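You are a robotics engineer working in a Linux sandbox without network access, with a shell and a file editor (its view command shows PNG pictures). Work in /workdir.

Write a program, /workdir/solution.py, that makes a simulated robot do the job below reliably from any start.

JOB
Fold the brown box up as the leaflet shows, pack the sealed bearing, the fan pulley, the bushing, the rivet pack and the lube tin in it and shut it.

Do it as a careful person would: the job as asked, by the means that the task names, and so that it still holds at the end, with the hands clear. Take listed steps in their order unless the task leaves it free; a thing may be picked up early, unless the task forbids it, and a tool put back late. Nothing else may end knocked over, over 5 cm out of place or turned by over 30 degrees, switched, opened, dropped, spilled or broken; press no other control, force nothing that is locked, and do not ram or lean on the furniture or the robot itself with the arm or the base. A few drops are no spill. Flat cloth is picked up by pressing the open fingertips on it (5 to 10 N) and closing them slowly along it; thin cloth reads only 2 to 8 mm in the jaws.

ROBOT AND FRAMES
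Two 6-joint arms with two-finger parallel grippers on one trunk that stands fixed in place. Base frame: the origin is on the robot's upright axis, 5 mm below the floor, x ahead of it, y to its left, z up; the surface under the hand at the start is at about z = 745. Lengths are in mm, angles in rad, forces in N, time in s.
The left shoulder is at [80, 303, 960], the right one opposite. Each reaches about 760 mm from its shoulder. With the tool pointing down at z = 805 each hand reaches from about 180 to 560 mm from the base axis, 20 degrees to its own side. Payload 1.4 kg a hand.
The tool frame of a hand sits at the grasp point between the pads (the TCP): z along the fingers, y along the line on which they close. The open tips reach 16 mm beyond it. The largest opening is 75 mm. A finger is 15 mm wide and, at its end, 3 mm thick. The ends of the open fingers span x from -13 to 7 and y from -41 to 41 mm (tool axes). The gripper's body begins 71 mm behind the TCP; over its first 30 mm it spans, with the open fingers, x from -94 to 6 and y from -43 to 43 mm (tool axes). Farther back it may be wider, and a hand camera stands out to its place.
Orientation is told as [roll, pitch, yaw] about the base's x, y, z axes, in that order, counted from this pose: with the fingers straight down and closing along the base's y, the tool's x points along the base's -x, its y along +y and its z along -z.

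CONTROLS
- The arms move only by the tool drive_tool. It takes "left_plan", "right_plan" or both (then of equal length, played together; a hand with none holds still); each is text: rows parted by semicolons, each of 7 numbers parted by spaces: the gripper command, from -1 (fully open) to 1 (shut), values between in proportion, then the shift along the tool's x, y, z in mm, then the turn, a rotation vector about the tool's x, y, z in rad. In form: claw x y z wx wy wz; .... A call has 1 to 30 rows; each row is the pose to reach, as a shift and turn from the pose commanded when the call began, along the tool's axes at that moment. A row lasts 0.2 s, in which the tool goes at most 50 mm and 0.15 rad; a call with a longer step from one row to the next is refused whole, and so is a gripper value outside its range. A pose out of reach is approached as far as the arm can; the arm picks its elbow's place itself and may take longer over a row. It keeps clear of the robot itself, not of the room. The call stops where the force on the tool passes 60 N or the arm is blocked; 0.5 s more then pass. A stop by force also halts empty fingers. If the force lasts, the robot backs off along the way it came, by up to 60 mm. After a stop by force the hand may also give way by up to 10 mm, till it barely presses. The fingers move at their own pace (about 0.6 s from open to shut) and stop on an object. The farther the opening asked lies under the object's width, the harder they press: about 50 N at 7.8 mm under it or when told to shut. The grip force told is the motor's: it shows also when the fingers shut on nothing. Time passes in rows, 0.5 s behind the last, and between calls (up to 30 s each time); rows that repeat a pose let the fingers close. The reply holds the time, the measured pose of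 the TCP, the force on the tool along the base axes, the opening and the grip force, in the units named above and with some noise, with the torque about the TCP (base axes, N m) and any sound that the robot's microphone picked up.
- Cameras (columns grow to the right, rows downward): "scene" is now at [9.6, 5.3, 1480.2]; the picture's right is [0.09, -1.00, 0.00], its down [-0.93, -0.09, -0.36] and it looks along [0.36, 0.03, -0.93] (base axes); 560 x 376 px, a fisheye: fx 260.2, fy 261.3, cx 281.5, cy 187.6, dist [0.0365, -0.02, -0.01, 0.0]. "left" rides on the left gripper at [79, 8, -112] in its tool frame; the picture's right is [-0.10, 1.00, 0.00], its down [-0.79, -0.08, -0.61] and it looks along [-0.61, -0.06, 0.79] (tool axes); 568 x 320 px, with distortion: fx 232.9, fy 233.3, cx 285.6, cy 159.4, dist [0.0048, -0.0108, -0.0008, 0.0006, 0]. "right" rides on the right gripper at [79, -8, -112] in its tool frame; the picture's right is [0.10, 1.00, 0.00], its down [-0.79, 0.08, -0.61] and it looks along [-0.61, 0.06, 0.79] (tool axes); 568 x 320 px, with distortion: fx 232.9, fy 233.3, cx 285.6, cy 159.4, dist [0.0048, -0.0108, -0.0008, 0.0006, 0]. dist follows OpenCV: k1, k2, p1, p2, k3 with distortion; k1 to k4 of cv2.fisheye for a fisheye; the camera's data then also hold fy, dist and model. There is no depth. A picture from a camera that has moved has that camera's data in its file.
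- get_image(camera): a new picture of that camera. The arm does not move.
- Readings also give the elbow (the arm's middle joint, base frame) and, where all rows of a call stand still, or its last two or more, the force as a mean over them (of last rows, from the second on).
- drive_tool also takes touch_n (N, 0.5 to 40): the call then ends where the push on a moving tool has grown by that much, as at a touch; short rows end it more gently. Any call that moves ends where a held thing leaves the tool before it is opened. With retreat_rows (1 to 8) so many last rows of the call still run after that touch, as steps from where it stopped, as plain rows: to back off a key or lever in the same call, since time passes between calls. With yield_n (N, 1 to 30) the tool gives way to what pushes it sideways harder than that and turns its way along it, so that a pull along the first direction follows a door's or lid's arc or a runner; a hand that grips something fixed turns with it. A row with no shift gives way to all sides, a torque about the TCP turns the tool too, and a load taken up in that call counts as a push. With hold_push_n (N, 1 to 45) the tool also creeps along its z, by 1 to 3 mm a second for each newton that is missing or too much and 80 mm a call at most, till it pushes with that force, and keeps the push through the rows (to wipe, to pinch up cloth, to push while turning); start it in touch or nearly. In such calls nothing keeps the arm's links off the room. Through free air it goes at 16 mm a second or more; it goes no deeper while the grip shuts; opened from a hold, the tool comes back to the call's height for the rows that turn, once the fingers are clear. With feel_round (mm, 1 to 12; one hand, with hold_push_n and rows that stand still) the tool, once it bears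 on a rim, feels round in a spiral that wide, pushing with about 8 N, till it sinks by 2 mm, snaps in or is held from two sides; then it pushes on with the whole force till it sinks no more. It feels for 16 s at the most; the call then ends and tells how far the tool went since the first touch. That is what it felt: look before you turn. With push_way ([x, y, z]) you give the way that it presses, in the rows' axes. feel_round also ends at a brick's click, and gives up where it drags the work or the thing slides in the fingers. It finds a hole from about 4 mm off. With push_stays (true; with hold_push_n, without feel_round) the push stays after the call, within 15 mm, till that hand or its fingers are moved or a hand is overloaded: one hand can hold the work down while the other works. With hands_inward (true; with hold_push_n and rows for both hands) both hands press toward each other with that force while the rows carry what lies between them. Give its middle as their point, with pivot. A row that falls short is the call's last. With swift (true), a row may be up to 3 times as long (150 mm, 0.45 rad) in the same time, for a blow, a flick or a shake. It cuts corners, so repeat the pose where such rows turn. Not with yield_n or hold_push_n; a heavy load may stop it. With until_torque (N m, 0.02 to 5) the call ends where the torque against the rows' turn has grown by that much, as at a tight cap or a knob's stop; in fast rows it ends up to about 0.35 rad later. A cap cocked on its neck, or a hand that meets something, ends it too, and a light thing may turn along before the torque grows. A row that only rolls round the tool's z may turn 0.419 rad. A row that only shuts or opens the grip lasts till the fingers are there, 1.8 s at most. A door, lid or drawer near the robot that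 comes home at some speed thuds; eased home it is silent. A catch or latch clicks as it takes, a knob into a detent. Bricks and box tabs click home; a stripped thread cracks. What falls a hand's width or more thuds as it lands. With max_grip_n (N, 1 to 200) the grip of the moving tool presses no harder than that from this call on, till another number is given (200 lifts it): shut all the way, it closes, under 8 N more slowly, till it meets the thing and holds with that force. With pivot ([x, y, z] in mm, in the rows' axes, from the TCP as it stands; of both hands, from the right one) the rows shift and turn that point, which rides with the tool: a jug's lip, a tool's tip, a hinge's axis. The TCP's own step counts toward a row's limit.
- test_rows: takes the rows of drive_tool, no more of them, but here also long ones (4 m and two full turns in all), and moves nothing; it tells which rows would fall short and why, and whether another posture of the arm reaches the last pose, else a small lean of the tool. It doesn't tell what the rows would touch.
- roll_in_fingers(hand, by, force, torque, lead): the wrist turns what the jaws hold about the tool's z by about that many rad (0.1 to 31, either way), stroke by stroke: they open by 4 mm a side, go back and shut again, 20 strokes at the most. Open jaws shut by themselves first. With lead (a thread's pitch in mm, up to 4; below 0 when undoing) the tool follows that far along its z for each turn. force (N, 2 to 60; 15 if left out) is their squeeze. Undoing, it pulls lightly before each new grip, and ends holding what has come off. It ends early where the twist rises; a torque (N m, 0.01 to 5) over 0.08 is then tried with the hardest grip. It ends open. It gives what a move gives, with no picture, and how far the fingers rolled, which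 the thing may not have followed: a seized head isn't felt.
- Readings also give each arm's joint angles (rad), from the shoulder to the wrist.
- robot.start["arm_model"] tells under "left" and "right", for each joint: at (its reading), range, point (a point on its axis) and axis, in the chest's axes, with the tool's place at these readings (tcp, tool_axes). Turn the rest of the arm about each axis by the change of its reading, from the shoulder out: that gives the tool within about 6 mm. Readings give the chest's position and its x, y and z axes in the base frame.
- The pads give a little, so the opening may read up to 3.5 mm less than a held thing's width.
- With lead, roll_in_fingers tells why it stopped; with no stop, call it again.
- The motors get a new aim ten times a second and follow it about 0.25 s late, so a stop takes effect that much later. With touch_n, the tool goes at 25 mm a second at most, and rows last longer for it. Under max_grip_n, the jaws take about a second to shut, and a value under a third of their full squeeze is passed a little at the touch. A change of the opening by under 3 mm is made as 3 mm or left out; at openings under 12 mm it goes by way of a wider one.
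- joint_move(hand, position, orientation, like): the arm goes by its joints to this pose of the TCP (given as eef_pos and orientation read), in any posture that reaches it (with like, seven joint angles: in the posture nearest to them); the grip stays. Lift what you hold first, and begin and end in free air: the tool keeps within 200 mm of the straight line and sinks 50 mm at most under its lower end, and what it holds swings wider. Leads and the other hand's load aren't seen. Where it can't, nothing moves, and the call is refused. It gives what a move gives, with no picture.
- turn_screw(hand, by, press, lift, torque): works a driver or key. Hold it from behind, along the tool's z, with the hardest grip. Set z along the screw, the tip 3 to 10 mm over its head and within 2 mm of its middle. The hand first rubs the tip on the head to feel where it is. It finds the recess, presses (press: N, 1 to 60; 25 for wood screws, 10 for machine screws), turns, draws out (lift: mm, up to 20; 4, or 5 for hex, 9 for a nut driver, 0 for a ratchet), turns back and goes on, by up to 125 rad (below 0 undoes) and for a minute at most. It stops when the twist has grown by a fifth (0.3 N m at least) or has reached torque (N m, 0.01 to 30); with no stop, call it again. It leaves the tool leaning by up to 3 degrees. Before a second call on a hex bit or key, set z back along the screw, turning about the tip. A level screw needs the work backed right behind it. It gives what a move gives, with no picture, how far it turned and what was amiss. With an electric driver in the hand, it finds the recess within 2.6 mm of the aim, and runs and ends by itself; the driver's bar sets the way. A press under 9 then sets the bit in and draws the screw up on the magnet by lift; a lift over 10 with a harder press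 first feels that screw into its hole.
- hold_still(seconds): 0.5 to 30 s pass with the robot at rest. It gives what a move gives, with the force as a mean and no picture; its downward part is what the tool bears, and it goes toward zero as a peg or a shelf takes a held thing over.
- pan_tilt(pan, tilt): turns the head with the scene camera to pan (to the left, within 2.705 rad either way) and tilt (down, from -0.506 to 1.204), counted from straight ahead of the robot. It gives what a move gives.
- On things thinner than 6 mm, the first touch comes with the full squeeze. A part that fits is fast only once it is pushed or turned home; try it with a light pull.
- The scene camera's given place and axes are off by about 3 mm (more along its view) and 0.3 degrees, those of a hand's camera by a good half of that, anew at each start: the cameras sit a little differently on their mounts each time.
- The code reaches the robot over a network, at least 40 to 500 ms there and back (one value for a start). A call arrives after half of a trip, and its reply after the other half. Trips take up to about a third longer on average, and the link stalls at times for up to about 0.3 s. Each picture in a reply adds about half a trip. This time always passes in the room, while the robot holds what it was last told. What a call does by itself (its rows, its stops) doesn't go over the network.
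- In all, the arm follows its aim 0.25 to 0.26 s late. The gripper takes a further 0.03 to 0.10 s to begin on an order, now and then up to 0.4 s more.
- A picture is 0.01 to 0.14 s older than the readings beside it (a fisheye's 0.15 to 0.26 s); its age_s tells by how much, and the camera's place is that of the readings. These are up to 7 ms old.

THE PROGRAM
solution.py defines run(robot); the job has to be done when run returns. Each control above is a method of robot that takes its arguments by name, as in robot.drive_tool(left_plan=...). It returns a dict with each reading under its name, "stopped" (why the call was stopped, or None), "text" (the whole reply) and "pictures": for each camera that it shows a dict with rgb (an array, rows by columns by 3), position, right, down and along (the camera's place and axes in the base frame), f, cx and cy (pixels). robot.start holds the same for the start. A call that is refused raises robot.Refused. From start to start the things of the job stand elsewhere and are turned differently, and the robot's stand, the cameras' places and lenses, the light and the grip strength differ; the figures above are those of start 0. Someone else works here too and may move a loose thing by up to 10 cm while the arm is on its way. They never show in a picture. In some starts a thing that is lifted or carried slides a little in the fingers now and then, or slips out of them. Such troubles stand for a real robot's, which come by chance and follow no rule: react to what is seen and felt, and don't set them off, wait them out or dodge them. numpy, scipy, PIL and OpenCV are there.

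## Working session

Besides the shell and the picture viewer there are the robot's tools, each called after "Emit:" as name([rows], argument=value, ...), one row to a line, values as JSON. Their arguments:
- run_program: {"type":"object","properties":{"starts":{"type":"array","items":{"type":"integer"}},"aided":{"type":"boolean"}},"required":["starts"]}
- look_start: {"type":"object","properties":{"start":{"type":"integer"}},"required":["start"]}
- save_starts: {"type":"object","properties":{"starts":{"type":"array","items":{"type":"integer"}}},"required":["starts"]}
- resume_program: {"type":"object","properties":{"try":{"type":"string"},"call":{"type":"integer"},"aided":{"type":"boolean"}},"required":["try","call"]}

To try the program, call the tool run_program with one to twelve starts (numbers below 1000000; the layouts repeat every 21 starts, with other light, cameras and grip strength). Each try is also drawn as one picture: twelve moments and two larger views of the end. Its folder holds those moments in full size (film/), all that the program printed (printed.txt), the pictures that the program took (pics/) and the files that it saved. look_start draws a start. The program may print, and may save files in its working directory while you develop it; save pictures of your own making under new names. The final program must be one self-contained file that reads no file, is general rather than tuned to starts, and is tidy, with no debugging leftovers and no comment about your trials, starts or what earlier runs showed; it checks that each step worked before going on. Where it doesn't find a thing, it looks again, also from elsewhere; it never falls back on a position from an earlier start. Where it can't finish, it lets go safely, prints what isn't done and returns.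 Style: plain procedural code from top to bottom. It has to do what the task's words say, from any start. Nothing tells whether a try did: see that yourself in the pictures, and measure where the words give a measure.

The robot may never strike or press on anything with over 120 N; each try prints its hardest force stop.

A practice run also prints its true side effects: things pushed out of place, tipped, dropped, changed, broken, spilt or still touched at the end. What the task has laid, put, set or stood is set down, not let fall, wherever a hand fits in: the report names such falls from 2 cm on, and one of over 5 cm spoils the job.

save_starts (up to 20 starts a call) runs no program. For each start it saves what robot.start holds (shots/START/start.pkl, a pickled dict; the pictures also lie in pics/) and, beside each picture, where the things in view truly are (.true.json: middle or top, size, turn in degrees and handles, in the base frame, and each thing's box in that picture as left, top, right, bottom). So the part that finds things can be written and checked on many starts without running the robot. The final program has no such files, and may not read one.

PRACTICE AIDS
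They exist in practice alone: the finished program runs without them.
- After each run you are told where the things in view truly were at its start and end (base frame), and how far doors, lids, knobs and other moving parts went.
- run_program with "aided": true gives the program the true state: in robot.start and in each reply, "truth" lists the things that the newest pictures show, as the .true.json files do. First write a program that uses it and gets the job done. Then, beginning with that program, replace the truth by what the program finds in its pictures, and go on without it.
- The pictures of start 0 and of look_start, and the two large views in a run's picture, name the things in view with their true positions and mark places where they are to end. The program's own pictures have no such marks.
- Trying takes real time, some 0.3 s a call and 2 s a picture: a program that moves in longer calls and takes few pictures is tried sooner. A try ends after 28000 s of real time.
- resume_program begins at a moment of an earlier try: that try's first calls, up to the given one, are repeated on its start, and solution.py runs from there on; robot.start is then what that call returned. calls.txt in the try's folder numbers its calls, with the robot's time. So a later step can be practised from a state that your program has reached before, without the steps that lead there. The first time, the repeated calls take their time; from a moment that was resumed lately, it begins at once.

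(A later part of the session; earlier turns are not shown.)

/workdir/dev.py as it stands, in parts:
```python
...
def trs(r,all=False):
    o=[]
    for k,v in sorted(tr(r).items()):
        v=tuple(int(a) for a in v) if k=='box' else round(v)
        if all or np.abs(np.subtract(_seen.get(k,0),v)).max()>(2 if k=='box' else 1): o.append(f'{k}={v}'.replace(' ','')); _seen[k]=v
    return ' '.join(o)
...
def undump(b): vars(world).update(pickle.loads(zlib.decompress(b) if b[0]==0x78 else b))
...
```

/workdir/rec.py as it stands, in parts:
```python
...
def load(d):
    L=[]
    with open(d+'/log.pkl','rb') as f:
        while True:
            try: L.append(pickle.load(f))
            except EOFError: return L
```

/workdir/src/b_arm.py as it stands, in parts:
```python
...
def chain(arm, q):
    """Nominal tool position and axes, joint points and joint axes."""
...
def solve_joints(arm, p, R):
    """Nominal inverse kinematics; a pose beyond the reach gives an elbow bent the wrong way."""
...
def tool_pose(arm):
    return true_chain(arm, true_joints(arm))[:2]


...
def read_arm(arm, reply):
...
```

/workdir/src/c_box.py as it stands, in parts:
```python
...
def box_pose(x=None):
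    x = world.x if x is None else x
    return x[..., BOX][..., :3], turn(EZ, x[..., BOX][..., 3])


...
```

```bash
cd /workdir && ls runs | tail -8; cat runs/049_start45/log.txt
```

```text
046_start30
046_start31
047_start40
048_start34
049_start39
049_start43
049_start45
049_start49
blank 0.54
leaflet 0.86 [722. 188.] table 3 256 720 -560 1240
cal [0.8 0.9 0.8 0.7 0.8 0.8 0.7 0.8]
cal [0.7 0.9 0.8 0.8 0.8 0.8 0.9 0.8]
leaflet 0.86 [718. 188.] table 3 256 712 -568 1240
saw fan pulley [348. -216.] 0.90
saw bushing [440. -230.] 0.87
saw rivet pack [650. 192.] 0.84
saw sealed bearing [440. -339.] 0.76
saw lube tin [399. 431.] 0.77
## 50 fold the left side t105
plan fold the left side r [-25.0,1.0,0.2] [] 0.86
L53 0.94 @427,10,-15 err-2,2,2,0
short 1.5
short 1.5
 pinch 19 [67.0,61.0] want 43 tip -87,-27,1 F -2,1,30 Ls=47 box=(423,8,743,-15,0)
L64 0.93 Ls20 @420,11,-15
 pinch 22 [61.0,53.5] want 66 tip -84,-24,0 F -2,0,30 Ls=64
L73 0.93 Ls29(32)
 pinch 25 [62.1,47.0] want 79 tip -81,-24,1 F 0,1,30 Ls=82
L82 0.94 Ls40(43)
 pinch 30 [61.6,29.4] want 105 tip -75,-24,1 F -2,-1,29 Ls=111 box=(419,8,743,-15,0)
L91 0.95 Ls57(60)
 pinch 41 [56.2,27.3] want 140 tip -64,-25,1 F -3,0,30 Lbe=-6 Lfe=-6 Ls=138
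L101 0.94 Ls80 @415,8,-15
## 105 fold the right side t196
slide [410. -120. -3.]
carry 39.76654653634273 4.17
park sealed bearing r [441. -339. 743.1 0. 0.3] [400. -450. 743.1 0. 0.3]
see sealed bearing 0.72 [0. 0.] 52.0 err [-1. 5.]
 at tip 110,-322,3 F 1,0,1 Lbe=0 Lfe=0 Ls=81
width 50.5
 put tip 99,-439,2 F 0,-1,4 
see sealed bearing 0.73 [-1. -1.5] 52.0 err [-1. 2.]
carry 61.76654653634273 4.17
park fan pulley r [350. -215.5 743.1 0.3 0.3] [525. -450. 743.1 0. 0.3]
see fan pulley 0.87 [-1. 0.] 56.0 err [-1. 0.]
 at tip -12,-224,2 F 0,0,2 
width 58.6
 put tip 218,-408,2 F 0,0,7 
see fan pulley 0.85 [0. -2.5] 60.0 err [0. -2.]
carry 39.95925242477131 4.06
park bushing r [439.5 -230.5 743.1 0.3 0.4] [625. -375. 743.1 1.6 0.4]
see bushing 0.85 [-1.5 0. ] 35.0 err [-1. 2.]
 at tip 77,-217,3 F 1,0,2 
width 35.4
 put tip 289,-320,2 F 0,0,4 
see bushing 0.83 [-1. 0.] 35.0 err [2. -1.]
choose slide the box l [0.0,0.0,0.0,0.6] 1.0
L148 0.95 @416,-118,-3
plan fold the right side r [0.0,-1.0,0.2] [] 0.72
 pinch 19 [66.4,51.0] want 43 tip 89,7,-1 F 3,1,18 Rs=41 box=(414,-119,743,-3,0)
L160 0.91 Rs23 @411,-116,-3
 pinch 23 [65.1,56.2] want 70 tip 78,4,-1 F 1,1,22 Rs=65 box=(411,-119,743,-4,0)
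L169 0.89 Rs37(33) err2,2,2,1
 pinch 29 [67.0,47.2] want 96 tip 72,4,-1 F 2,0,22 Rs=78 box=(404,-117,743,-4,0)
L178 0.88 Rs45(41) @406,-115,-4
 pinch 33 [65.3,31.6] want 115 tip 68,4,-2 F 1,0,23 Rs=112
L187 0.90 Rs60
 pinch 43 [56.4,28.1] want 140 tip 58,5,-1 F 4,1,21 Rs=135
L197 0.90 Rs80
## 201 fold the left front ear t385
plan fold the left front ear r [-1.0,0.0,-2.6] [-50.0,200.0,0.0,0.3] 0.97
L206 0.94 @400,-115,-4 err-2,2,2,0
 ear tip -82,-56,25 F 1,0,-1 Lfe=144 Ls=85
L214 0.90 Lfe88(84)
L220 0.94 @405,-116,-4
## 220 fold the right front ear t431
plan fold the right front ear r [1.0,0.0,-2.6] [-50.0,200.0,0.0,0.3] 1.0
 ear tip 82,-58,26 F -4,-1,1 Lfe=84 Rfe=141 Rs=82
L233 0.92 Rfe85
## 239 fold the left back ear t477
plan fold the left back ear r [-1.0,0.0,-2.6] [50.0,280.0,3.1,-0.3] 0.46
L244 0.87 @409,-116,-4 err1,2,2,0
 ear tip -67,80,27 F 2,3,-2 Lbe=101 Ls=88 Rs=80 box=(412,-118,743,-4,0)
L251 0.93 Lbe56
## 257 fold the left back ear t521
plan fold the left back ear l [-1.0,0.0,-2.6] [-50.0,-155.0,1.0,-0.3] 0.76
L262 0.95 err-3,1,2,0
 ear tip -88,54,21 F 4,-4,-2 Lbe=153 Ls=82 Rfe=84
L269 0.90 Ls78 Lbe91
## 275 fold the right back ear t563
slide [360. -80. -3.]
choose slide the box l [0.0,0.0,0.0,0.6] 1.0
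L284 0.93 @367,-81,-3
plan fold the right back ear l [1.0,0.1,-2.1] [-50.0,-155.0,0.0,-0.3] 0.55
 ear tip 64,81,24 F -5,4,1 Lbe=89 Rbe=100 Rs=86 box=(369,-83,743,-3,0)
L296 0.91 Rbe58
## 302 fold the right back ear t626
slide [410. -120. -3.]
choose slide the box r [0.0,0.0,3.1,0.2] 1.0
L311 0.95 @412,-114,-1
plan fold the right back ear r [1.0,0.1,-1.0] [0.0,280.0,0.0,0.6] 0.47
 ear tip 85,44,19 F -4,-3,0 Rbe=156 box=(410,-117,743,-2,0)
L323 0.84 Rs75 Rbe93 err2,0,2,0
## 329 lift the inner wall t691
plan lift the inner wall r [0.0,-1.0,0.2] [] 0.99
L332 0.93 err-2,2,2,0
 pinch 14 [67.0,57.2] want 52 tip 1,-127,2 F -2,-1,29 I=56 Ls=77 Rbe=91 Rs=76 T=8 box=(411,-120,743,-2,0)
L341 0.89 I25 @411,-121,-2
## 345 fold the front wall t715
plan raise the front wall r [0.0,-1.0,0.0] [-30.0,50.0,0.5,0.6] 0.7
 under tip 2,-178,2 F 3,-3,-1 I=27 T=2
 clamp 2.4 tip 0,-162,21 F -3,4,0 F=5 I=36 T=6
0.9 F=33 I=26 T=4 | 1.0 F=58 I=19 T=2 | 1.2 F=85 I=10 Lfe=88 Rfe=88 T=-1
L362 0.92 F47 I25(20)
## 368 lock the inner wall t763
plan roll the inner wall over r [-15.0,-1.0,0.2] [-30.0,50.0,0.5,0.6] 0.7
L373 0.94 err-2,-2,2,0
 down 33.5 tip 15,-62,31 F -1,3,15 F=90 I=114 Lfe=90 Ls=84 Rfe=90 T=21 box=(414,-122,743,-2,0)
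 squeeze 11.3 tip 16,-78,25 F -3,3,12 I=126 Ls=87 T=43
HEARD heard: click,click
 roll 15.1 tip 17,-78,18 F 1,-4,8 I=98 Ls=89 T=82
L385 0.91 Ls90 Rs90 Rfe89 F89 T97(79) I90(100)
L391 0.93 @416,-122,-1
## 391 fold the left wing t818
plan fold the left wing l [0.0,-1.0,0.3] [] 0.8
L394 0.87 Lfe90
 pinch 28 [66.4,57.0] want 53 tip -74,242,4 F 0,0,29 Lw=58
L403 0.89 Lw26(30) @411,-122,-1
 pinch 32 [65.3,44.8] want 90 tip -72,242,4 F 0,0,28 Lw=85 box=(411,-122,743,-2,0)
L412 0.87 Lw47 err-1,2,2,1
 pinch 40 [68.3,17.0] want 160 tip -57,240,4 F -2,-1,25 Lw=159
L422 0.89 Lw94
## 426 fold the right wing t883
plan fold the right wing l [0.0,1.0,0.2] [] 0.68
 pinch 28 [64.0,47.0] want 53 tip 84,240,5 F 3,0,20 Lw=94 Rs=89 Rw=48 T=79
L438 0.82 Rw26 @401,-122,-1
 pinch 32 [66.7,50.0] want 91 tip 66,240,2 F 0,0,24 Rw=83 box=(405,-126,743,0,0)
L447 0.78 Rw50(44)
 pinch 42 [66.4,16.2] want 160 tip 59,240,2 F 2,0,24 Rw=157
L457 0.78 Rw95
L461 0.92 @403,-127,0
## 461 fold the flap t948
plan fold the flap l [0.0,1.0,0.2] [] 0.99
 pinch 27 [66.2,56.7] want 51 tip 0,289,3 F 0,-1,31 Fl=60 Rw=94 box=(404,-123,743,0,0)
L473 0.90 Fl30 @402,-120,0
 pinch 32 [65.6,44.0] want 98 tip 0,282,3 F -1,1,32 Fl=95
L482 0.88 Fl51
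 pinch 42 [64.8,52.1] want 100 tip 1,273,1 F -2,3,32 
L491 0.87 Fl55
## 495 lift the lid t1008
slide [435. -120. -3.]
choose slide the box l [0.0,0.0,0.0,0.6] 1.0
L504 0.94 @438,-129,-1
slide [435. -80. -3.]
choose slide the box r [0.0,0.0,3.1,0.2] 1.0
L513 0.93 @434,-88,-3
plan lift the lid l [0.0,1.0,0.7] [0.0,-20.0,3.1,0.6] 0.68
L527 0.92 B22
L533 0.90 @438,-88,-1
## 533 raise the back wall t1096
plan raise the back wall l [0.0,-0.5,-0.2] [0.0,-40.0,3.1,0.6] 0.02
L538 0.88 @436,-82,-2 err-2,7,2,0
L549 0.94 B36 Lid14(8) @438,-90,-2 err-1,-1,2,0
## 549 pack the bushing t1169
carry 90.95843203518893 4.1
pack bushing r [622.5 -371. 743.1 1.6 0.4] [438.3 -80.7 746.1 1.8 0.4]
see bushing 0.82 [1.5 -1. ] 35.0 err [2. 2.]
 at tip 192,-280,4 F 0,0,2 B=42 Fl=54 I=100 Lid=8 box=(439,-89,743,-2,0)
width 40.5
 put tip -9,6,5 F 0,0,5 
see bushing 0.27 [-5. -7.5] 35.0 err [0. -2.]
TROUBLE the bushing is not where it was put
L565 0.95 Lfe85 Rfe84 T70(79) B37(42) Rw89(94)
saw bushing [432. -84.] 0.80
## 565 pack the lube tin t1198
carry 122.67813109559359 3.32
pack lube tin l [409.5 429.5 743.1 0.8 0.6] [393.4 -121.5 746.1 6. 0.6]
see lube tin 0.58 [1.5 1. ] 46.0 err [0. 2.]
 at tip -51,522,1 F 1,1,2 
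width 47.0
 put tip -41,-33,13 F 0,2,6 
see lube tin 0.77 [1.5 -6.5] 46.0 err [-1. 1.]
## 580 pack the rivet pack t1244
choose draw the rivet pack nearer l [100.0,2.9,0.7,0.0] 0.82
## 587 pack the rivet pack t1261
carry 172.67813109559359 2.8
pack rivet pack l [555. 218. 743.1 6.7 0.6] [397.7 -40.8 746.1 2.1 0.6]
see rivet pack 0.83 [0. -5.5] 37.0 err [0. -1.]
 at tip 103,309,2 F 1,0,2 
width 42.4
 put tip -50,43,4 F 0,-2,8 
see rivet pack 0.50 [2. 1.5] 37.0 err [5. 6.]
## 603 pack the fan pulley t1305
carry 90.95843203518893 3.73
pack fan pulley r [524. -449. 743.1 0. 0.4] [485.4 -43.5 746.1 2.4 0.4]
see fan pulley 0.85 [1.5 -3.5] 60.0 err [0. -2.]
 at tip 94,-358,2 F 1,0,1 
width 58.6
 put tip 38,37,3 F -2,-1,4 
see fan pulley 0.54 [-2.5 -7. ] 56.0 err [4. 2.]
## 618 pack the sealed bearing t1334
carry 90.95843203518893 3.75
pack sealed bearing r [399. -451.5 743.1 0. 0.4] [482.5 -123.5 746.1 0.3 0.4]
see sealed bearing 0.69 [0. 0.] 52.0 err [-1. 2.]
 at tip -29,-358,2 F 0,-1,2 
width 50.5
 put tip 40,-29,3 F 1,0,6 
see sealed bearing 0.54 [-2. -4.] 52.0 err [-1. -0.]
## 632 shut the lid t1359
plan shut [0. -1. 0.2] [0. -1. -0.2]
L641 0.90 B84(90) Lid71(66)
 on tip -4,-109,98 F 3,2,1 B=90 Lid=70
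L646 0.89 Lid75(70) err-1,-5,2,0
 f tip -6,-108,97 F 2,2,0 
 b tip -3,104,46 F -4,5,2 
CUT right hand out of reach,approached as far as the arm can ['row 10 (row 10: the arm would meet the other arm; short by 8.0 mm and 0.035 rad)']
 f tip -1,-78,81 F 0,-7,4 Fl=121 box=(441,-108,743,1,0)
 b tip -10,87,44 F -2,11,4 
CUT stopped in row 1 (left hand): the arm was blocked (hand on something outside); the commanded pose is now the measured one ['row 1 (row 1: the arm would meet the other arm; short by 18.0 mm and 0.052 rad)','row 1 (row 1: the arm would meet the other arm; short by 8.0 mm and 0.07 rad)']
 f tip -2,-83,54 F 1,-5,2 Lid=79
 b tip -7,86,45 F -3,12,4 
 f tip -5,-98,50 F -3,0,9 Fl=88 Lid=93 box=(442,-111,743,-1,0)
 b tip -1,87,37 F -2,2,1 
 f tip -2,-113,111 F -1,0,-2 B=88
 b tip -3,88,36 F 1,0,-1 
L669 0.97 B88 Lid90 Fl51(88) @441,-108,-1 err-1,4,2,0
## 669 end t1425
```

```bash
cd /workdir && cat runs/049_start49/log.txt; cat runs/049_start43/log.txt; cat rec.py mont.py
```

```text
blank 0.62
leaflet 0.85 [606. -200.] table -8 200 704 -600 1232
cal [0.9 0.9 0.8 0.8 0.9 0.7 0.9 1. ]
cal [0.8 0.9 1. 0.8 0.8 1. 0.8 0.9]
leaflet 0.80 [614. -204.] table -8 200 720 -608 1248
saw fan pulley [473. -404.] 0.89
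saw rivet pack [345. 194.] 0.83
saw lube tin [466. 325.] 0.78
saw bushing [198. -456.] 0.78
saw sealed bearing [280. -391.] 0.64
## 71 fold the left side t175
plan fold the left side r [0.0,1.0,0.2] [] 0.95
L74 0.98 @456,-91,-21 err1,-3,2,0
 pinch 19 [60.8,48.3] want 43 tip -88,1,3 F -1,-2,30 box=(455,-88,734,-21,0)
L83 0.95 Ls3(0)
 pinch 19 [61.9,49.8] want 45 tip -87,-2,2 F -1,-3,32 
L92 0.96 Ls0
 pinch 19 [63.1,50.9] want 43 tip -86,-1,2 F 0,0,32 
L101 0.95 Ls3(0)
 pinch 19 [63.8,47.9] want 46 tip -87,0,1 F -1,-1,30 
 pinch 19 [62.3,50.2] want 46 tip -88,0,2 F -2,-1,31 
 pinch 19 [62.3,49.8] want 47 tip -88,1,2 F -1,-1,31 
## 132 fold the left side t292
plan fold the left side r [0.0,1.0,0.2] [] 0.98
 pinch 19 [65.0,48.6] want 46 tip -86,0,1 F -1,-1,31 
 pinch 19 [63.1,47.9] want 45 tip -86,1,3 F 0,-2,30 
 pinch 19 [62.3,50.5] want 45 tip -87,0,2 F -1,-1,32 
 pinch 19 [64.2,48.3] want 44 tip -85,0,3 F -1,-1,30 
 pinch 19 [64.6,48.3] want 47 tip -86,1,3 F -1,-2,30 
 pinch 19 [61.9,50.2] want 45 tip -88,0,1 F -1,-1,30 
## 193 fold the left side t413
plan fold the left side r [0.0,1.0,0.2] [] 0.95
 pinch 19 [62.7,50.2] want 46 tip -88,-4,1 F 0,-2,31 
 pinch 19 [61.2,47.9] want 46 tip -90,-1,1 F -1,-2,31 
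 pinch 19 [61.6,47.5] want 47 tip -89,0,2 F -1,-1,32 
 pinch 19 [63.1,47.5] want 47 tip -86,1,3 F -1,-1,31 
 pinch 19 [61.9,49.8] want 47 tip -88,2,3 F -1,-2,30 
 pinch 19 [62.7,47.1] want 47 tip -87,1,3 F -2,-1,30 Ls=3
## 254 fold the left side t533
plan fold the left side r [0.0,1.0,0.2] [] 0.97
 pinch 19 [64.2,48.6] want 47 tip -99,1,4 F -1,1,29 Ls=40
L266 0.96 Ls19
 pinch 21 [64.6,44.5] want 64 tip -100,1,4 F -1,1,29 Ls=54
L275 0.95 Ls28
 pinch 24 [65.0,39.5] want 77 tip -82,1,2 F -1,-1,30 Ls=90
L284 0.93 Ls43(49)
 pinch 31 [52.8,30.4] want 115 tip -73,3,3 F -3,-1,31 Ls=116
L293 0.93 Ls61(64)
 pinch 44 [54.3,28.9] want 140 tip -62,0,2 F -2,-1,31 Lbe=-5 Lfe=-5 Ls=137
L303 0.93 Ls83 @454,-95,-21 err-1,-7,2,0
L307 0.97 err3,-3,2,1
## 307 fold the right side t646
slide [410. -120. -3.]
carry 39.76654653634273 4.17
park rivet pack l [344.8 194.5 734.3 6.2 0.3] [375. 425. 734.3 3.7 0.3]
see rivet pack 0.86 [1.5 1. ] 37.0 err [1. -2.]
 at tip -206,238,2 F 0,0,1 Lbe=-1 Lfe=-1 Ls=81
width 39.1
 put tip -252,448,1 F 0,0,3 
see rivet pack 0.81 [-1.5 -3. ] 37.0 err [0. -2.]
choose slide the box r [0.0,0.0,3.7,0.6] 1.0
slide [410. -120. -3.]
choose slide the box r [0.0,0.0,3.1,0.2] 1.0
slide [410. -120. -3.]
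choose slide the box r [0.0,0.0,3.1,0.2] 1.0
slide [410. -120. -3.]
choose slide the box r [0.0,0.0,3.1,0.2] 1.0
plan fold the right side r [0.0,-1.0,0.3] [] -0.07
 pinch 19 [60.0,49.4] want 43 tip 89,-2,2 F 0,1,23 box=(452,-91,734,-21,0)
 pinch 19 [61.6,49.8] want 41 tip 89,-2,2 F 0,0,22 
L377 0.95 Rs3(0)
 pinch 19 [63.1,49.0] want 45 tip 86,-1,2 F 0,0,24 
 pinch 19 [60.4,50.2] want 45 tip 91,0,2 F 1,2,22 
 pinch 19 [61.9,49.4] want 44 tip 89,-1,2 F 1,2,22 
L404 0.96 Rs0
 pinch 19 [62.7,48.3] want 43 tip 88,0,2 F 1,1,22 
## 417 fold the right side t905
slide [410. -120. -3.]
choose slide the box r [0.0,0.0,3.1,0.2] 1.0
slide [410. -120. -3.]
choose slide the box r [0.0,0.0,3.1,0.2] 1.0
slide [410. -120. -3.]
choose slide the box r [0.0,0.0,3.1,0.2] 1.0
slide [410. -120. -3.]
choose slide the box r [0.0,0.0,3.1,0.2] 1.0
plan fold the right side r [0.0,-1.0,0.3] [] -0.03
L456 0.97 @449,-98,-21
 pinch 19 [61.9,49.8] want 41 tip 90,-2,2 F 1,0,22 box=(449,-94,734,-21,0)
L465 0.96 Rs3(0)
 pinch 19 [61.2,49.0] want 45 tip 89,-1,2 F 1,1,23 
L474 0.97 Rs-2
 pinch 19 [60.4,49.4] want 41 tip 89,0,2 F 1,1,21 
 pinch 19 [61.9,49.8] want 43 tip 89,-3,2 F 0,0,22 
L492 0.96 Rs2
 pinch 19 [61.6,47.1] want 45 tip 87,-2,2 F 0,2,24 
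 pinch 19 [61.6,49.4] want 45 tip 89,-2,2 F 1,1,23 
## 514 fold the right side t1122
slide [410. -120. -3.]
choose slide the box r [0.0,0.0,3.1,0.2] 1.0
slide [410. -120. -3.]
choose slide the box r [0.0,0.0,3.1,0.2] 1.0
slide [410. -120. -3.]
choose slide the box r [0.0,0.0,3.1,0.2] 1.0
slide [410. -120. -3.]
choose slide the box r [0.0,0.0,3.1,0.2] 1.0
plan fold the right side r [25.0,-1.0,0.2] [] 0.08
 pinch 19 [62.3,49.0] want 42 tip 86,-30,4 F 0,2,27 box=(445,-97,734,-21,0)
L562 0.97 Rs-1
 pinch 19 [59.3,51.3] want 41 tip 89,-26,3 F 1,2,26 
 pinch 19 [61.9,50.9] want 43 tip 86,-24,3 F 1,2,26 
 pinch 19 [61.9,50.2] want 41 tip 86,-26,3 F 0,2,26 
L589 0.95 Rs7(0) @445,-102,-21
 pinch 19 [71.1,47.5] want 50 tip 77,-31,0 F -1,1,27 
 pinch 19 [61.9,49.8] want 48 tip 87,-26,1 F 1,2,27 
L607 0.96 Rs2
## 611 fold the right side t1333
slide [410. -120. -3.]
choose slide the box r [0.0,0.0,3.1,0.2] 1.0
slide [410. -120. -3.]
choose slide the box r [0.0,0.0,3.1,0.2] 1.0
slide [410. -120. -3.]
choose slide the box r [0.0,0.0,3.1,0.2] 1.0
slide [410. -120. -3.]
choose slide the box r [0.0,0.0,3.1,0.2] 1.0
plan fold the right side r [25.0,-1.0,0.2] [] 0.22
 pinch 19 [63.1,47.9] want 45 tip 84,-29,2 F 1,1,26 box=(443,-100,734,-21,0)
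 pinch 19 [64.2,49.4] want 43 tip 83,-32,1 F 1,2,27 
 pinch 19 [65.4,50.2] want 45 tip 82,-30,2 F 0,1,28 
 pinch 19 [61.9,48.6] want 45 tip 87,-28,2 F 0,1,25 
 pinch 19 [65.4,49.8] want 44 tip 82,-28,1 F 0,1,27 
 pinch 19 [64.2,49.4] want 43 tip 83,-30,1 F 0,1,26 
L704 0.96 Rs-1
## 708 end t1543
blank 0.61
leaflet 0.89 [650. -108.] table -2 200 704 -720 1224
cal [0.9 0.9 0.9 0.8 0.8 0.8 0.8 0.9]
cal [0.7 0.8 0.8 0.8 1. 0.8 0.9 0.8]
leaflet 0.89 [654. -112.] table -2 200 720 -728 1232
saw rivet pack [488. 329.] 0.79
saw lube tin [320. 202.] 0.76
saw sealed bearing [648. -410.] 0.69
saw bushing [298. -419.] 0.80
saw fan pulley [217. -196.] 0.78
## 63 fold the left side t135
slide [410. 120. 183.]
carry 39.95925242477131 4.1
park rivet pack l [487.5 329. 736.2 2. 0.4] [575. 400. 736.2 1.6 0.4]
see rivet pack 0.79 [1. 4.5] 43.0 err [-2. 2.]
 at tip 16,-384,0 F 0,1,2 box=(468,-57,733,175,0)
width 48.3
TROUBLE the rivet pack slipped from the jaws
L75 0.94 Ls3 Lw6(0) Rw-5(0) @466,-55,175 err-2,2,5,0
saw rivet pack [568. 394.] 0.84
## 75 fold the left side t155
slide [410. 120. 183.]
carry 39.95925242477131 4.1
park lube tin l [319.5 201.5 736.2 0. 0.4] [375. 425. 736.2 3.1 0.4]
see lube tin 0.83 [-1. 1.] 46.0 err [-4. -0.]
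 at tip 168,-249,3 F 0,1,2 
width 54.0
TROUBLE the jaws did not get the lube tin
L85 0.97 Lid3(0) Rw-2
## 85 fold the left side t178
slide [410. 120. 183.]
carry 39.95925242477131 4.1
park lube tin l [318.3 203.2 736.2 0. 0.4] [375. 425. 736.2 3.1 0.4]
see lube tin 0.81 [0. 0.] 46.0 err [-4. 0.]
 at tip 166,-250,2 F -1,-1,2 
width 49.6
 put tip 132,-463,1 F 0,1,4 
see lube tin 0.60 [-1. -1.5] 50.0 err [-2. 4.]
choose slide the box l [0.0,0.0,3.1,0.6] 1.0
L106 0.95 @452,-27,175
slide [410. 120. 183.]
choose slide the box l [0.0,0.0,4.7,0.6] 1.0
L115 0.96 @445,-2,176
slide [410. 120. 183.]
choose slide the box l [0.0,0.0,5.2,0.6] 1.0
L124 0.95 @441,15,176
slide [410. 120. 183.]
choose slide the box l [0.0,0.0,3.7,0.6] 1.0
L133 0.95 @436,33,177
TROUBLE the arms have no room to fold the left side
L136 0.95 Rs3(0)
## 136 fold the left side t299
slide [410. 120. 183.]
choose slide the box l [0.0,0.0,3.7,0.2] 1.0
L145 0.95 @433,42,177
slide [410. 120. 183.]
choose slide the box l [0.0,0.0,3.7,0.2] 1.0
L154 0.95 @432,50,178
slide [410. 120. 183.]
choose slide the box l [0.0,0.0,3.7,0.2] 1.0
L163 0.95 @430,58,178
slide [410. 120. 183.]
choose slide the box l [0.0,0.0,2.6,0.2] 1.0
TROUBLE the arms have no room to fold the left side
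## 175 end t384
import pickle,time
class Rec:
    def __init__(s,robot):
        s.r=robot; s.start=robot.start; s.Refused=robot.Refused; s.f=open('log.pkl','wb'); s.note={}; s.n=0; s.t=0
        pickle.dump(('start',{},robot.start,{}),s.f)
    def __getattr__(s,name):
        fn=getattr(s.r,name)
        def g(**k):
            t=time.time(); r=fn(**k); s.n+=1; s.t=r.get('time',s.t)
            pickle.dump((name,k,r,dict(s.note,wall=time.time()-t,n=s.n)),s.f); s.f.flush(); s.note={}
            return r
        return g
def load(d):
    L=[]
    with open(d+'/log.pkl','rb') as f:
        while True:
            try: L.append(pickle.load(f))
            except EOFError: return L
import sys,cv2,glob,numpy as np
d=sys.argv[1]
if not d.startswith('runs'): d=sorted(glob.glob(f'runs/{d}*'))[-1]
sel=sys.argv[2:]; fs=sorted(glob.glob(d+'/pics/*.png'),key=lambda f:int(f.split('/')[-1].split('_')[0]))
if sel and ':' in sel[0]:
    a=[int(v) if v else None for v in sel[0].split(':')]
    fs=[f for f in fs if len(sel)<2 or sel[1] in f.split('/')[-1]][slice(*a)]
elif sel: fs=[f for f in fs if str(int(f.split('/')[-1].split('_')[0])) in sel]
ims=[]
for f in fs:
    im=cv2.imread(f)
    im=cv2.resize(im[70:250,120:440],(568,320),interpolation=cv2.INTER_CUBIC) if 'scene' in f else im[::-1,::-1].copy()
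    cv2.putText(im,f.split('/')[-1][:-4],(4,16),0,.5,(0,255,255),1); ims.append(im)
n=3 if len(ims)>4 else 2
while len(ims)%n: ims.append(ims[0]*0)
cv2.imwrite('v/a.png',np.vstack([np.hstack(ims[i:i+n]) for i in range(0,len(ims),n)]))
```

```bash
cd /workdir && cat tips.py data.py; cat runs/049_start39/log.txt | tail -60
```

```text
"""fingertip places in the box frame for logged calls: tips.py RUN a:b (call numbers)"""
import sys,glob,rec
from dev import *
d=sorted(glob.glob(f'runs/{sys.argv[1]}*'))[-1]; L=rec.load(d)
for rng in sys.argv[2:]:
  a,b=[int(v) for v in rng.split(':')]
  for n,k,r,note in L[1:]:
    i=note['n']
    if i>b: break
    if 'world' in note: vars(world).update(pickle.loads(note['world']))
    if i<a: continue
    if n=='get_image':
        if 0: fit_view(make_view(r['pictures'][k['camera']],{a.hand:a for a in world.arms}.get(k['camera'])))
        print(i,'look',world.x[BOX][:3],trs(r)); continue
    for arm in world.arms:
        read_arm(arm,r)
        if arm.hand+'_plan' in k:
            row=np.array(k[arm.hand+'_plan'].split(';')[-1].split(),float); p,R=chain(arm,arm.command)[:2]
            arm.command=solve_joints(arm,p+R@row[1:4],R@rot(row[4:]))
            p,R=tool_pose(arm); c,Rb=box_pose()
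            print(i,arm.hand[0],*[Rb.T@(p+R@vec(7,s*arm.read_gap/2,16)-c) for s in(-1,1)],'gap',arm.read_gap,arm.read_grip,'F',(Rb.T@r[arm.hand+'_contact_force']).round(),trs(r))
"""offline data: views with truth"""
from dev import *
import rec,json,copy
NAMES=['sealed bearing','fan pulley','bushing','rivet pack','lube tin']
class Bot:
    def __init__(s,start): s.start=start; s.n=0
def arm_of(cam): return {a.hand:a for a in world.arms}.get(cam)
def shot(i):
    st=pickle.load(open(f'{D}/shots/{i}/start.pkl','rb')); begin(Bot(st)); T={}
    for c in('scene','left','right'):
        for t in json.load(open(f'{D}/shots/{i}/pics/000_{c}.true.json'))['things']: T[t['name']]=t
    return [make_view(st['pictures'][c],arm_of(c)) for c in('scene','left','right')],T
SHOTS=list(range(21))+list(range(100,108))+[5008,77009]
def run_views(d):
    """yields (call number, view, truth so far); world is as it was at that picture"""
    L=rec.load(d); T={}
    for name,k,r,note in L:
        for t in r.get('truth',[]): T[t['name']]=t
        if 'world' in note:
            undump(note['world']); world.last=r; patch()
            yield note['n'],make_view(r['pictures'][k['camera']],arm_of(k['camera'])),T
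def layout(i):
    """world set up from the truth of a saved start"""
    V,T=shot(i); b=T['brown box']; world.x[BOX]=*b['centre'],b['yaw']*DEG
    find_furniture(*room_map(V[:1]))
    world.parts={n:SimpleNamespace(name=n,centre=vec(*T[n]['centre']),size=PARTS[n][0],yaw=T[n]['yaw']*DEG,packed=False) for n in NAMES if n in T}
    for a in world.arms: a.q=a.command=REST_JOINTS.copy()
    return T
 ear tip -68,77,25 F 3,2,-1 Lbe=107 Ls=88 Rbe=0 Rfe=84 box=(414,-113,742,2,0)
L252 0.95 Lbe57(52)
## 258 fold the left back ear t558
plan fold the left back ear l [-1.0,0.0,-2.6] [0.0,-155.0,1.0,-0.3] 0.76
 ear tip -87,48,22 F 2,-5,-2 Lbe=155 Lfe=81 Ls=80
L270 0.90 Lbe87(91)
## 276 fold the right back ear t600
plan fold the right back ear l [1.0,0.2,-2.1] [-50.0,-155.0,0.0,0.3] 0.28
 ear tip 67,77,23 F -5,3,0 Lbe=91 Rbe=104
L288 0.94 Rbe59
## 294 fold the right back ear t642
plan fold the right back ear r [1.0,0.2,-0.5] [0.0,280.0,0.0,0.3] 0.41
 ear tip 91,51,30 F -1,0,-3 B=2 Lid=2 Ls=76 Rbe=158 box=(414,-113,750,2,4)
L306 0.92 Rbe93
## 312 lift the inner wall t685
plan lift the inner wall r [-25.0,-1.0,0.2] [] 0.86
 pinch 14 [66.7,55.1] want 52 tip 24,-130,0 F -8,-5,31 I=39 Rbe=94 Rfe=141 Rs=92 T=15 box=(424,-109,742,-2,0)
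L324 0.93 I21(17) @427,-115,-2
## 328 fold the front wall t710
plan raise the front wall r [-25.0,-1.0,0.2] [-30.0,50.0,0.5,0.6] 0.58
L333 0.92 err2,-9,0,0
 under tip 26,-189,1 F 3,-4,2 B=0 I=17 Rfe=84 T=2
 clamp 2.4 tip 27,-162,23 F -1,1,2 I=34 T=11
0.9 F=28 I=25 T=9 | 0.9 F=53 I=20 T=6 | 1.0 F=80 I=12 Lfe=87 Rfe=88 T=2
L345 0.92 F48(45) T0(4)
## 351 lock the inner wall t756
plan roll the inner wall over r [-15.0,-1.0,0.2] [-30.0,50.0,0.5,0.6] 0.73
 down 33.8 tip 16,-66,42 F -2,1,22 F=91 I=102 Lfe=92 Ls=82 Rfe=92 T=17
 squeeze 18.1 tip 16,-71,40 F -4,1,18 I=116 Lfe=90 Ls=84 Rfe=90
 roll 12.7 tip 17,-79,34 F -2,1,15 I=124 Ls=87 T=46
 roll 15.4 tip 18,-80,22 F -2,-3,11 I=119 T=60
 roll 17.3 tip 15,-79,21 F -2,-4,12 I=117 T=62
POOR 0.67
L374 0.73 Ls88(81) Rs77(82) Lfe89 Rbe37(94) F91(52) T105(35) I89(73) @425,-144,-2 err1,-37,0,0
L380 0.78 @428,-114,-2 err4,-7,0,0
## 380 lock the inner wall t836
plan roll the inner wall over r [0.0,-1.0,0.0] [30.0,50.0,0.0,0.6] 0.56
POOR 0.67
L385 0.74 Ls80 Rs82 Lfe83 Rbe34(94) F86(52) B4(0) Lw3 @424,-138,-2 err0,-31,0,0
 down 34.0 tip 2,-68,47 F 0,3,25 F=47 I=84 Ls=90 Rfe=92 Rs=90 T=40
 squeeze 0.0 tip 1,-98,13 F -2,0,5 F=0 I=116 Ls=83 Rfe=84 Rs=82 T=46
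 roll 0.0 tip -2,-104,15 F -3,-2,4 I=108 Ls=80 Rs=80 T=44
 roll 0.0 tip -2,-100,14 F -3,-2,5 I=114
 roll 0.0 tip -2,-94,11 F -4,-2,3 I=123 T=49
POOR 0.59
L403 0.63 Ls94 F90(22) Lid-4 Lw6 @426,-158,-2 err2,-51,0,0
L409 0.77 Ls94(77) @430,-117,-1 err6,-10,0,1
## 409 lock the inner wall t919
plan roll the inner wall over r [0.0,-1.0,0.3] [30.0,50.0,0.0,0.6] 0.52
POOR 0.66
L414 0.67 Lfe86(81) Lbe84(90) @426,-158,-2 err2,-51,0,0
 down 32.9 tip -14,-81,9 F 0,2,7 I=125 Lfe=82 Rbe=91 T=46
 squeeze 0.0 tip -14,-96,10 F 0,-1,1 I=97 T=36
 roll 0.0 tip -23,-103,10 F -2,-3,2 F=10 I=82
 roll 0.0 tip -16,-101,13 F -1,-3,2 F=8 I=85 T=38
 roll 0.0 tip -15,-101,11 F -1,-4,2 F=6 I=90 T=40
POOR 0.59
L432 0.62 Ls83 T98(35) Lw9 Rw3
L438 0.76 @429,-116,-1 err5,-9,0,1
## 438 end t1001
```

```bash
cd /workdir && cat > tips.py <<'EOF'
"""fingertip places in the box frame for logged calls: tips.py RUN a:b (call numbers)"""
import sys,glob,rec
from dev import *
d=sorted(glob.glob(f'runs/{sys.argv[1]}*'))[-1]; L=rec.load(d)
I=lambda v:','.join('%.0f'%x for x in v)
for rng in sys.argv[2:]:
  a,b=[int(v) for v in rng.split(':')]
  for n,k,r,note in L[1:]:
    i=note['n']
    if i>b: break
    if 'world' in note: undump(note['world'])
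    for arm in getattr(world,'arms',[]):
        if 'left_eef_pos' in r: read_arm(arm,r)
        if arm.hand+'_plan' in k:
            rows=k[arm.hand+'_plan'].split(';'); row=np.array(rows[-1].split(),float); p,R=chain(arm,arm.command)[:2]
            arm.command=solve_joints(arm,p+R@row[1:4],R@rot(row[4:]))
            if i<a: continue
            p,R=tool_pose(arm); c,Rb=box_pose(); t=[Rb.T@(p+R@vec(1+6*np.sign(-R[2,0]),s*arm.read_gap/2,16)-c) for s in(-1,1)]
            print(i,arm.hand[0],len(rows),*['%s,%.1f'%(I(v[:2]),v[2]) for v in t],'gap',arm.read_gap,arm.read_grip,'F',I(Rb.T@r[arm.hand+'_contact_force']),'lead',I(Rb.T@(chain(arm,arm.command)[0]-arm.read_p)),trs(r))
    if n=='get_image' and i>=a: print(i,'look',k['camera'],world.x[BOX][:3],trs(r))
EOF
python3 tips.py 049_start49 72:83 254:266 318:330
```

```text
72 r 13 -91,2,51.0 -163,1,70.5 gap 74.9 0.1 F -3,-3,0 lead 4,11,-2 box=(455,-88,734,-21,0)
73 look scene [457.  -91.3 735.8] 
74 look right [457.  -91.3 735.8] 
75 r 7 -85,-6,9.5 -160,-5,6.8 gap 74.9 0.2 F 0,-0,2 lead -3,-3,-12 
76 r 8 -86,-2,-1.3 -161,-2,-3.6 gap 74.9 0.1 F 4,1,30 lead -57,-61,-54 
77 r 5 -90,-2,-1.6 -151,-2,-3.7 gap 60.8 12.8 F 0,2,32 lead -59,-62,-54 
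78 r 8 -90,1,2.8 -131,1,27.4 gap 48.3 0.1 F -2,-1,31 lead 12,-23,-86 
80 r 7 -85,-0,7.8 -157,-0,28.0 gap 74.9 0.1 F 3,3,-1 lead 2,5,8 
81 r 4 -81,3,59.5 -154,4,78.0 gap 74.9 0.1 F 0,-1,-2 lead 1,4,16 
82 look scene [455.5 -90.7 735.8] 
83 look right [455.5 -90.7 735.8] 
254 look right [455.  -92.1 735.8] Ls=3
255 r 14 -82,8,58.7 -154,7,77.6 gap 74.9 0.0 F -2,-3,-0 lead 1,8,-6 
256 look scene [455.9 -90.6 735.8] 
257 look right [455.9 -90.6 735.8] 
258 r 7 -80,1,12.0 -155,1,8.7 gap 74.9 0.1 F 0,1,1 lead -2,-4,-11 
259 r 8 -82,-5,-1.3 -156,-4,-3.7 gap 74.1 0.0 F 6,-0,30 lead -63,-63,-57 
260 r 5 -86,-5,-1.7 -150,-5,-3.8 gap 64.2 12.4 F 1,-2,35 lead -63,-63,-57 
261 r 8 -95,0,3.5 -138,-0,30.8 gap 50.9 3.9 F -2,-0,30 lead 16,-25,-86 Ls=42
263 r 7 -83,-2,5.1 -155,-2,24.5 gap 74.5 0.0 F 3,3,-0 lead 3,5,8 Ls=18
264 r 4 -82,-4,53.4 -154,-3,72.6 gap 74.5 0.0 F -0,-0,-1 lead 1,3,17 
265 look scene [455.3 -91.8 735.8] 
266 look right [455.3 -91.8 735.8] 
318 l 10 -224,481,73.6 -272,424,73.1 gap 74.5 0.0 F 1,0,-2 lead -1,5,13 Ls=81
319 look left [458.1 -91.4 735.8] 
320 l 18 -365,261,204.1 -401,326,203.8 gap 74.5 0.0 F 2,1,1 lead -6,-6,-2 
321 r 19 31,18,71.7 -34,-20,71.9 gap 74.9 0.0 F -3,-2,1 lead 4,12,-6 
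322 r 11 31,17,1.4 -34,-21,1.9 gap 74.9 0.0 F -1,-0,7 lead -8,-20,-28 
323 r 14 4,1,7.3 -46,-54,1.4 gap 74.9 0.0 F 3,5,7 lead -15,-40,-17 
324 r 4 -10,-17,2.0 -61,-72,2.2 gap 74.9 0.0 F 2,2,-1 lead 1,-9,8 
325 r 6 -9,-16,72.3 -59,-71,71.8 gap 74.9 0.1 F -1,-0,-0 lead 3,3,16 
326 r 21 -173,-351,210.5 -188,-278,210.0 gap 74.9 0.0 F 1,1,1 lead -8,-6,-2 
327 look scene [ 410.  -120.   735.8] 
328 look left [ 410.  -120.   735.8] 
329 look right [ 410.  -120.   735.8] 
330 r 15 80,22,66.2 9,44,66.4 gap 74.9 0.0 F -3,-2,0 lead 6,7,-4 
```

```bash
cd /workdir && python3 tips.py 049_start43 98:103 107:112 137:142; python3 tips.py 049_start45 139:145 276:281 303:308; python3 tips.py 049_start49 330:335; head -60 runs/049_start39/log.txt | grep -v "^see\|^ at\|^ put\|^width\|^carry"
```

```text
98 l 17 41,4,67.4 -34,6,67.3 gap 74.8 0.1 F 5,-3,-0 lead -7,6,-4 box=(468,-57,733,175,0)
99 l 11 37,-4,0.1 -38,-5,-0.2 gap 74.8 0.1 F 3,-1,6 lead 22,-21,-39 
100 l 26 99,-150,0.1 25,-159,1.3 gap 74.5 0.1 F -4,4,4 lead 23,-26,-15 box=(458,-30,734,175,0)
101 l 4 107,-166,1.7 33,-177,1.9 gap 74.8 0.0 F -3,0,-1 lead 1,-6,6 
102 l 6 103,-165,73.1 29,-175,73.9 gap 74.8 0.0 F 0,1,-1 lead -4,-0,14 
103 l 16 311,-311,210.6 328,-384,210.2 gap 74.8 0.0 F -3,1,1 lead 10,-1,-2 
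107 l 15 -34,189,71.7 -44,115,71.3 gap 74.8 0.0 F 2,-1,0 lead -4,4,-3 
108 l 11 -27,181,-0.2 -37,107,0.7 gap 74.5 0.0 F 0,1,13 lead 29,-24,-39 
109 l 26 -2,66,8.0 -6,-8,1.1 gap 74.3 0.1 F -2,6,5 lead 33,-41,-23 box=(451,-4,734,176,0)
110 l 4 1,35,0.6 1,-40,0.9 gap 74.8 0.2 F -2,2,-1 lead 2,-8,5 
111 l 6 1,36,69.5 1,-39,69.9 gap 74.8 0.1 F 0,-1,-2 lead -3,2,13 
112 l 11 220,-173,210.4 227,-248,209.9 gap 74.8 0.0 F -2,1,1 lead 10,2,-2 
137 l 14 33,18,71.0 -31,-20,70.6 gap 74.8 0.0 F 4,-3,1 lead -5,7,-6 box=(441,32,734,177,0)
138 l 11 36,17,0.8 -28,-21,0.2 gap 74.8 0.0 F -0,1,7 lead 11,-6,-27 
139 l 14 44,-33,0.4 -18,-73,0.6 gap 74.8 0.2 F -4,5,4 lead 25,-31,-13 box=(440,40,733,177,0)
140 l 4 62,-63,1.0 2,-107,1.0 gap 74.8 0.0 F -3,1,-2 lead 1,-6,10 
141 l 6 59,-62,71.0 -2,-106,71.3 gap 74.8 0.1 F -0,0,-2 lead -4,1,16 
142 l 12 268,-234,210.8 283,-307,210.8 gap 74.8 0.1 F -1,-1,1 lead 9,-1,-2 
139 r 13 -123,-401,195.0 -130,-327,194.4 gap 74.5 0.0 F 2,-0,2 lead -7,-4,0 Ls=81 box=(417,6,743,-15,0)
140 l 19 -38,2,70.3 37,1,70.4 gap 75.1 0.0 F -4,0,0 lead 8,-10,-3 
141 l 11 -39,1,3.2 35,1,2.1 gap 74.8 0.1 F -1,-0,6 lead -17,17,-31 
142 l 20 -8,-119,3.2 65,-103,3.4 gap 75.1 0.1 F -4,4,12 lead -37,15,-52 box=(420,-108,743,-3,0)
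143 l 5 -10,-138,2.9 63,-124,3.5 gap 75.1 0.0 F -3,1,1 lead 1,-5,-8 box=(416,-120,743,-3,0)
144 l 7 -9,-131,73.1 65,-116,73.3 gap 75.1 0.1 F -1,-0,-2 lead 5,0,23 
145 l 17 -289,213,196.7 -318,282,196.0 gap 75.1 0.0 F 2,0,1 lead -8,1,-1 
276 l 17 -36,-3,67.4 39,-3,67.6 gap 74.8 0.1 F -4,3,1 lead 6,-10,-0 Lbe=89 Lfe=84 Ls=77 Rfe=84 Rs=80 box=(411,-118,743,-4,0)
277 l 11 -37,0,2.8 38,1,2.7 gap 74.8 0.1 F 0,-2,10 lead -15,29,-39 
278 l 14 -79,33,2.6 -4,36,3.3 gap 74.8 0.0 F 4,-3,8 lead -27,25,-27 box=(373,-83,743,-3,0)
279 l 4 -85,35,1.4 -10,35,2.2 gap 74.8 0.1 F 3,-2,-0 lead -9,-1,12 box=(369,-82,743,-3,0)
280 l 6 -82,32,75.8 -7,33,77.2 gap 74.8 0.0 F -1,0,-1 lead 5,-1,21 
281 l 17 -241,390,198.2 -257,462,197.6 gap 74.8 0.0 F 1,1,0 lead -11,0,-2 
303 r 16 32,3,73.9 -43,3,74.1 gap 75.1 0.0 F -3,-2,1 lead 8,11,-4 Rbe=58
304 r 11 32,2,1.2 -43,2,2.2 gap 75.1 0.1 F 0,-0,3 lead -5,-6,-16 
305 r 14 78,-26,-0.0 3,-28,0.6 gap 74.8 0.0 F -4,-0,9 lead -12,-17,-21 box=(411,-110,743,-2,0)
306 r 4 81,-36,2.1 6,-36,2.0 gap 75.1 0.0 F 2,2,-2 lead 0,-9,8 box=(413,-115,743,-2,0)
307 r 6 86,-35,71.9 11,-35,71.3 gap 75.1 0.0 F -0,0,-1 lead 5,-4,17 
308 r 16 -157,-280,197.0 -149,-205,196.2 gap 75.1 0.0 F 2,1,2 lead -10,-3,-1 
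330 r 15 80,22,66.2 9,44,66.4 gap 74.9 0.0 F -3,-2,0 lead 6,7,-4 Ls=81 box=(454,-89,734,-21,0)
331 r 11 79,17,1.2 7,39,1.6 gap 74.9 0.2 F -1,-1,6 lead -12,-7,-26 
332 r 14 60,22,6.7 -15,22,1.5 gap 74.9 0.1 F 2,3,5 lead -32,-19,-16 
333 r 4 38,-2,1.8 -36,-2,1.6 gap 74.9 0.1 F 3,2,-1 lead -3,-3,10 
334 r 6 40,1,72.3 -35,1,72.2 gap 74.9 0.1 F -1,-1,-3 lead -1,6,15 
335 r 16 -223,-251,210.5 -216,-177,209.9 gap 74.9 0.1 F 3,2,1 lead -9,-4,-2 
blank 0.63
leaflet 0.88 [626. 28.] table 8 144 712 -672 1240
cal [0.9 1. 0.9 0.9 0.8 1. 0.9 0.8]
cal [0.9 0.8 0.8 0.9 0.9 0.7 0.9 0.9]
leaflet 0.87 [626. 28.] table 8 136 720 -672 1240
saw fan pulley [413. -368.] 0.92
saw bushing [300. -350.] 0.88
saw rivet pack [466. 311.] 0.82
saw sealed bearing [636. -264.] 0.77
saw lube tin [445. 442.] 0.83
## 50 fold the left side t102
slide [435. -120. -3.]
choose slide the box l [0.0,0.0,1.0,0.6] 1.0
L59 0.94 @422,-120,3 err4,-5,0,1
slide [435. -120. -3.]
choose slide the box l [0.0,0.0,0.5,0.6] 1.0
L68 0.94 @429,-124,3
plan fold the left side r [0.0,1.0,0.2] [] 0.57
short 1.5
 pinch 19 [62.9,49.7] want 43 tip -100,-2,1 F -3,0,20 Ls=40 box=(423,-119,742,2,0)
L81 0.94 Ls18
 pinch 21 [64.0,54.8] want 64 tip -87,-1,1 F -2,-1,22 Ls=59
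L90 0.95 Ls28
 pinch 24 [63.5,47.0] want 78 tip -86,0,1 F -2,-1,23 Ls=75
L99 0.94 Ls38
 pinch 29 [62.1,30.8] want 99 tip -80,-2,1 F -2,-1,21 Ls=108
L108 0.95 Ls52(59)
 pinch 38 [50.5,23.5] want 140 tip -73,0,1 F -3,-1,21 Lbe=-5 Lfe=-5 Ls=137
L118 0.94 Ls81
## 122 fold the right side t235
plan fold the right side r [0.0,-1.0,0.2] [] 0.49
 pinch 19 [66.7,50.5] want 43 tip 93,-2,-1 F 4,0,18 Ls=81 Rs=40
L134 0.94 Rs23(19)
 pinch 23 [69.4,57.8] want 70 tip 76,1,-1 F 1,0,23 Lbe=-1 Rs=65 box=(420,-117,742,3,0)
L143 0.95 Rs39(34)
 pinch 29 [70.5,29.2] want 101 tip 69,-1,-1 F 1,0,22 Lfe=-1 Rs=114
L152 0.91 Rs55(60) @424,-122,3
 pinch 39 [54.3,25.9] want 140 tip 63,-1,-1 F 2,0,22 Rbe=-6 Rfe=-6 Rs=138
L162 0.94 Rs83
## 166 fold the left front ear t317
plan fold the left front ear r [-1.0,0.0,-2.6] [-50.0,200.0,0.0,0.3] 1.0
 ear tip -81,-59,25 F 2,0,-1 Lfe=138
L179 0.92 Ls78 Lfe84(81)
L185 0.94 @428,-123,3
## 185 fold the right front ear t363
plan fold the right front ear r [1.0,0.0,-2.6] [-50.0,200.0,0.0,0.3] 1.0
 ear tip 83,-59,26 F -4,0,0 Rfe=142 Rs=80 box=(423,-118,742,3,0)
L198 0.92 Rs80 Rfe86
## 204 fold the left back ear t410
slide [410. -120. -3.]
choose slide the box l [0.0,0.0,0.0,0.6] 1.0
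L213 0.94 @419,-116,2
slide [410. -120. -3.]
choose slide the box l [0.0,0.0,0.0,0.6] 1.0
slide [410. -120. -3.]
choose slide the box l [0.0,0.0,0.0,0.6] 1.0
slide [410. -120. -3.]
choose slide the box l [0.0,0.0,0.0,0.6] 1.0
plan fold the left back ear r [-1.0,0.0,-2.6] [50.0,280.0,3.1,-0.3] 0.19
 ear tip -68,77,25 F 3,2,-1 Lbe=107 Ls=88 Rbe=0 Rfe=84 box=(414,-113,742,2,0)
```

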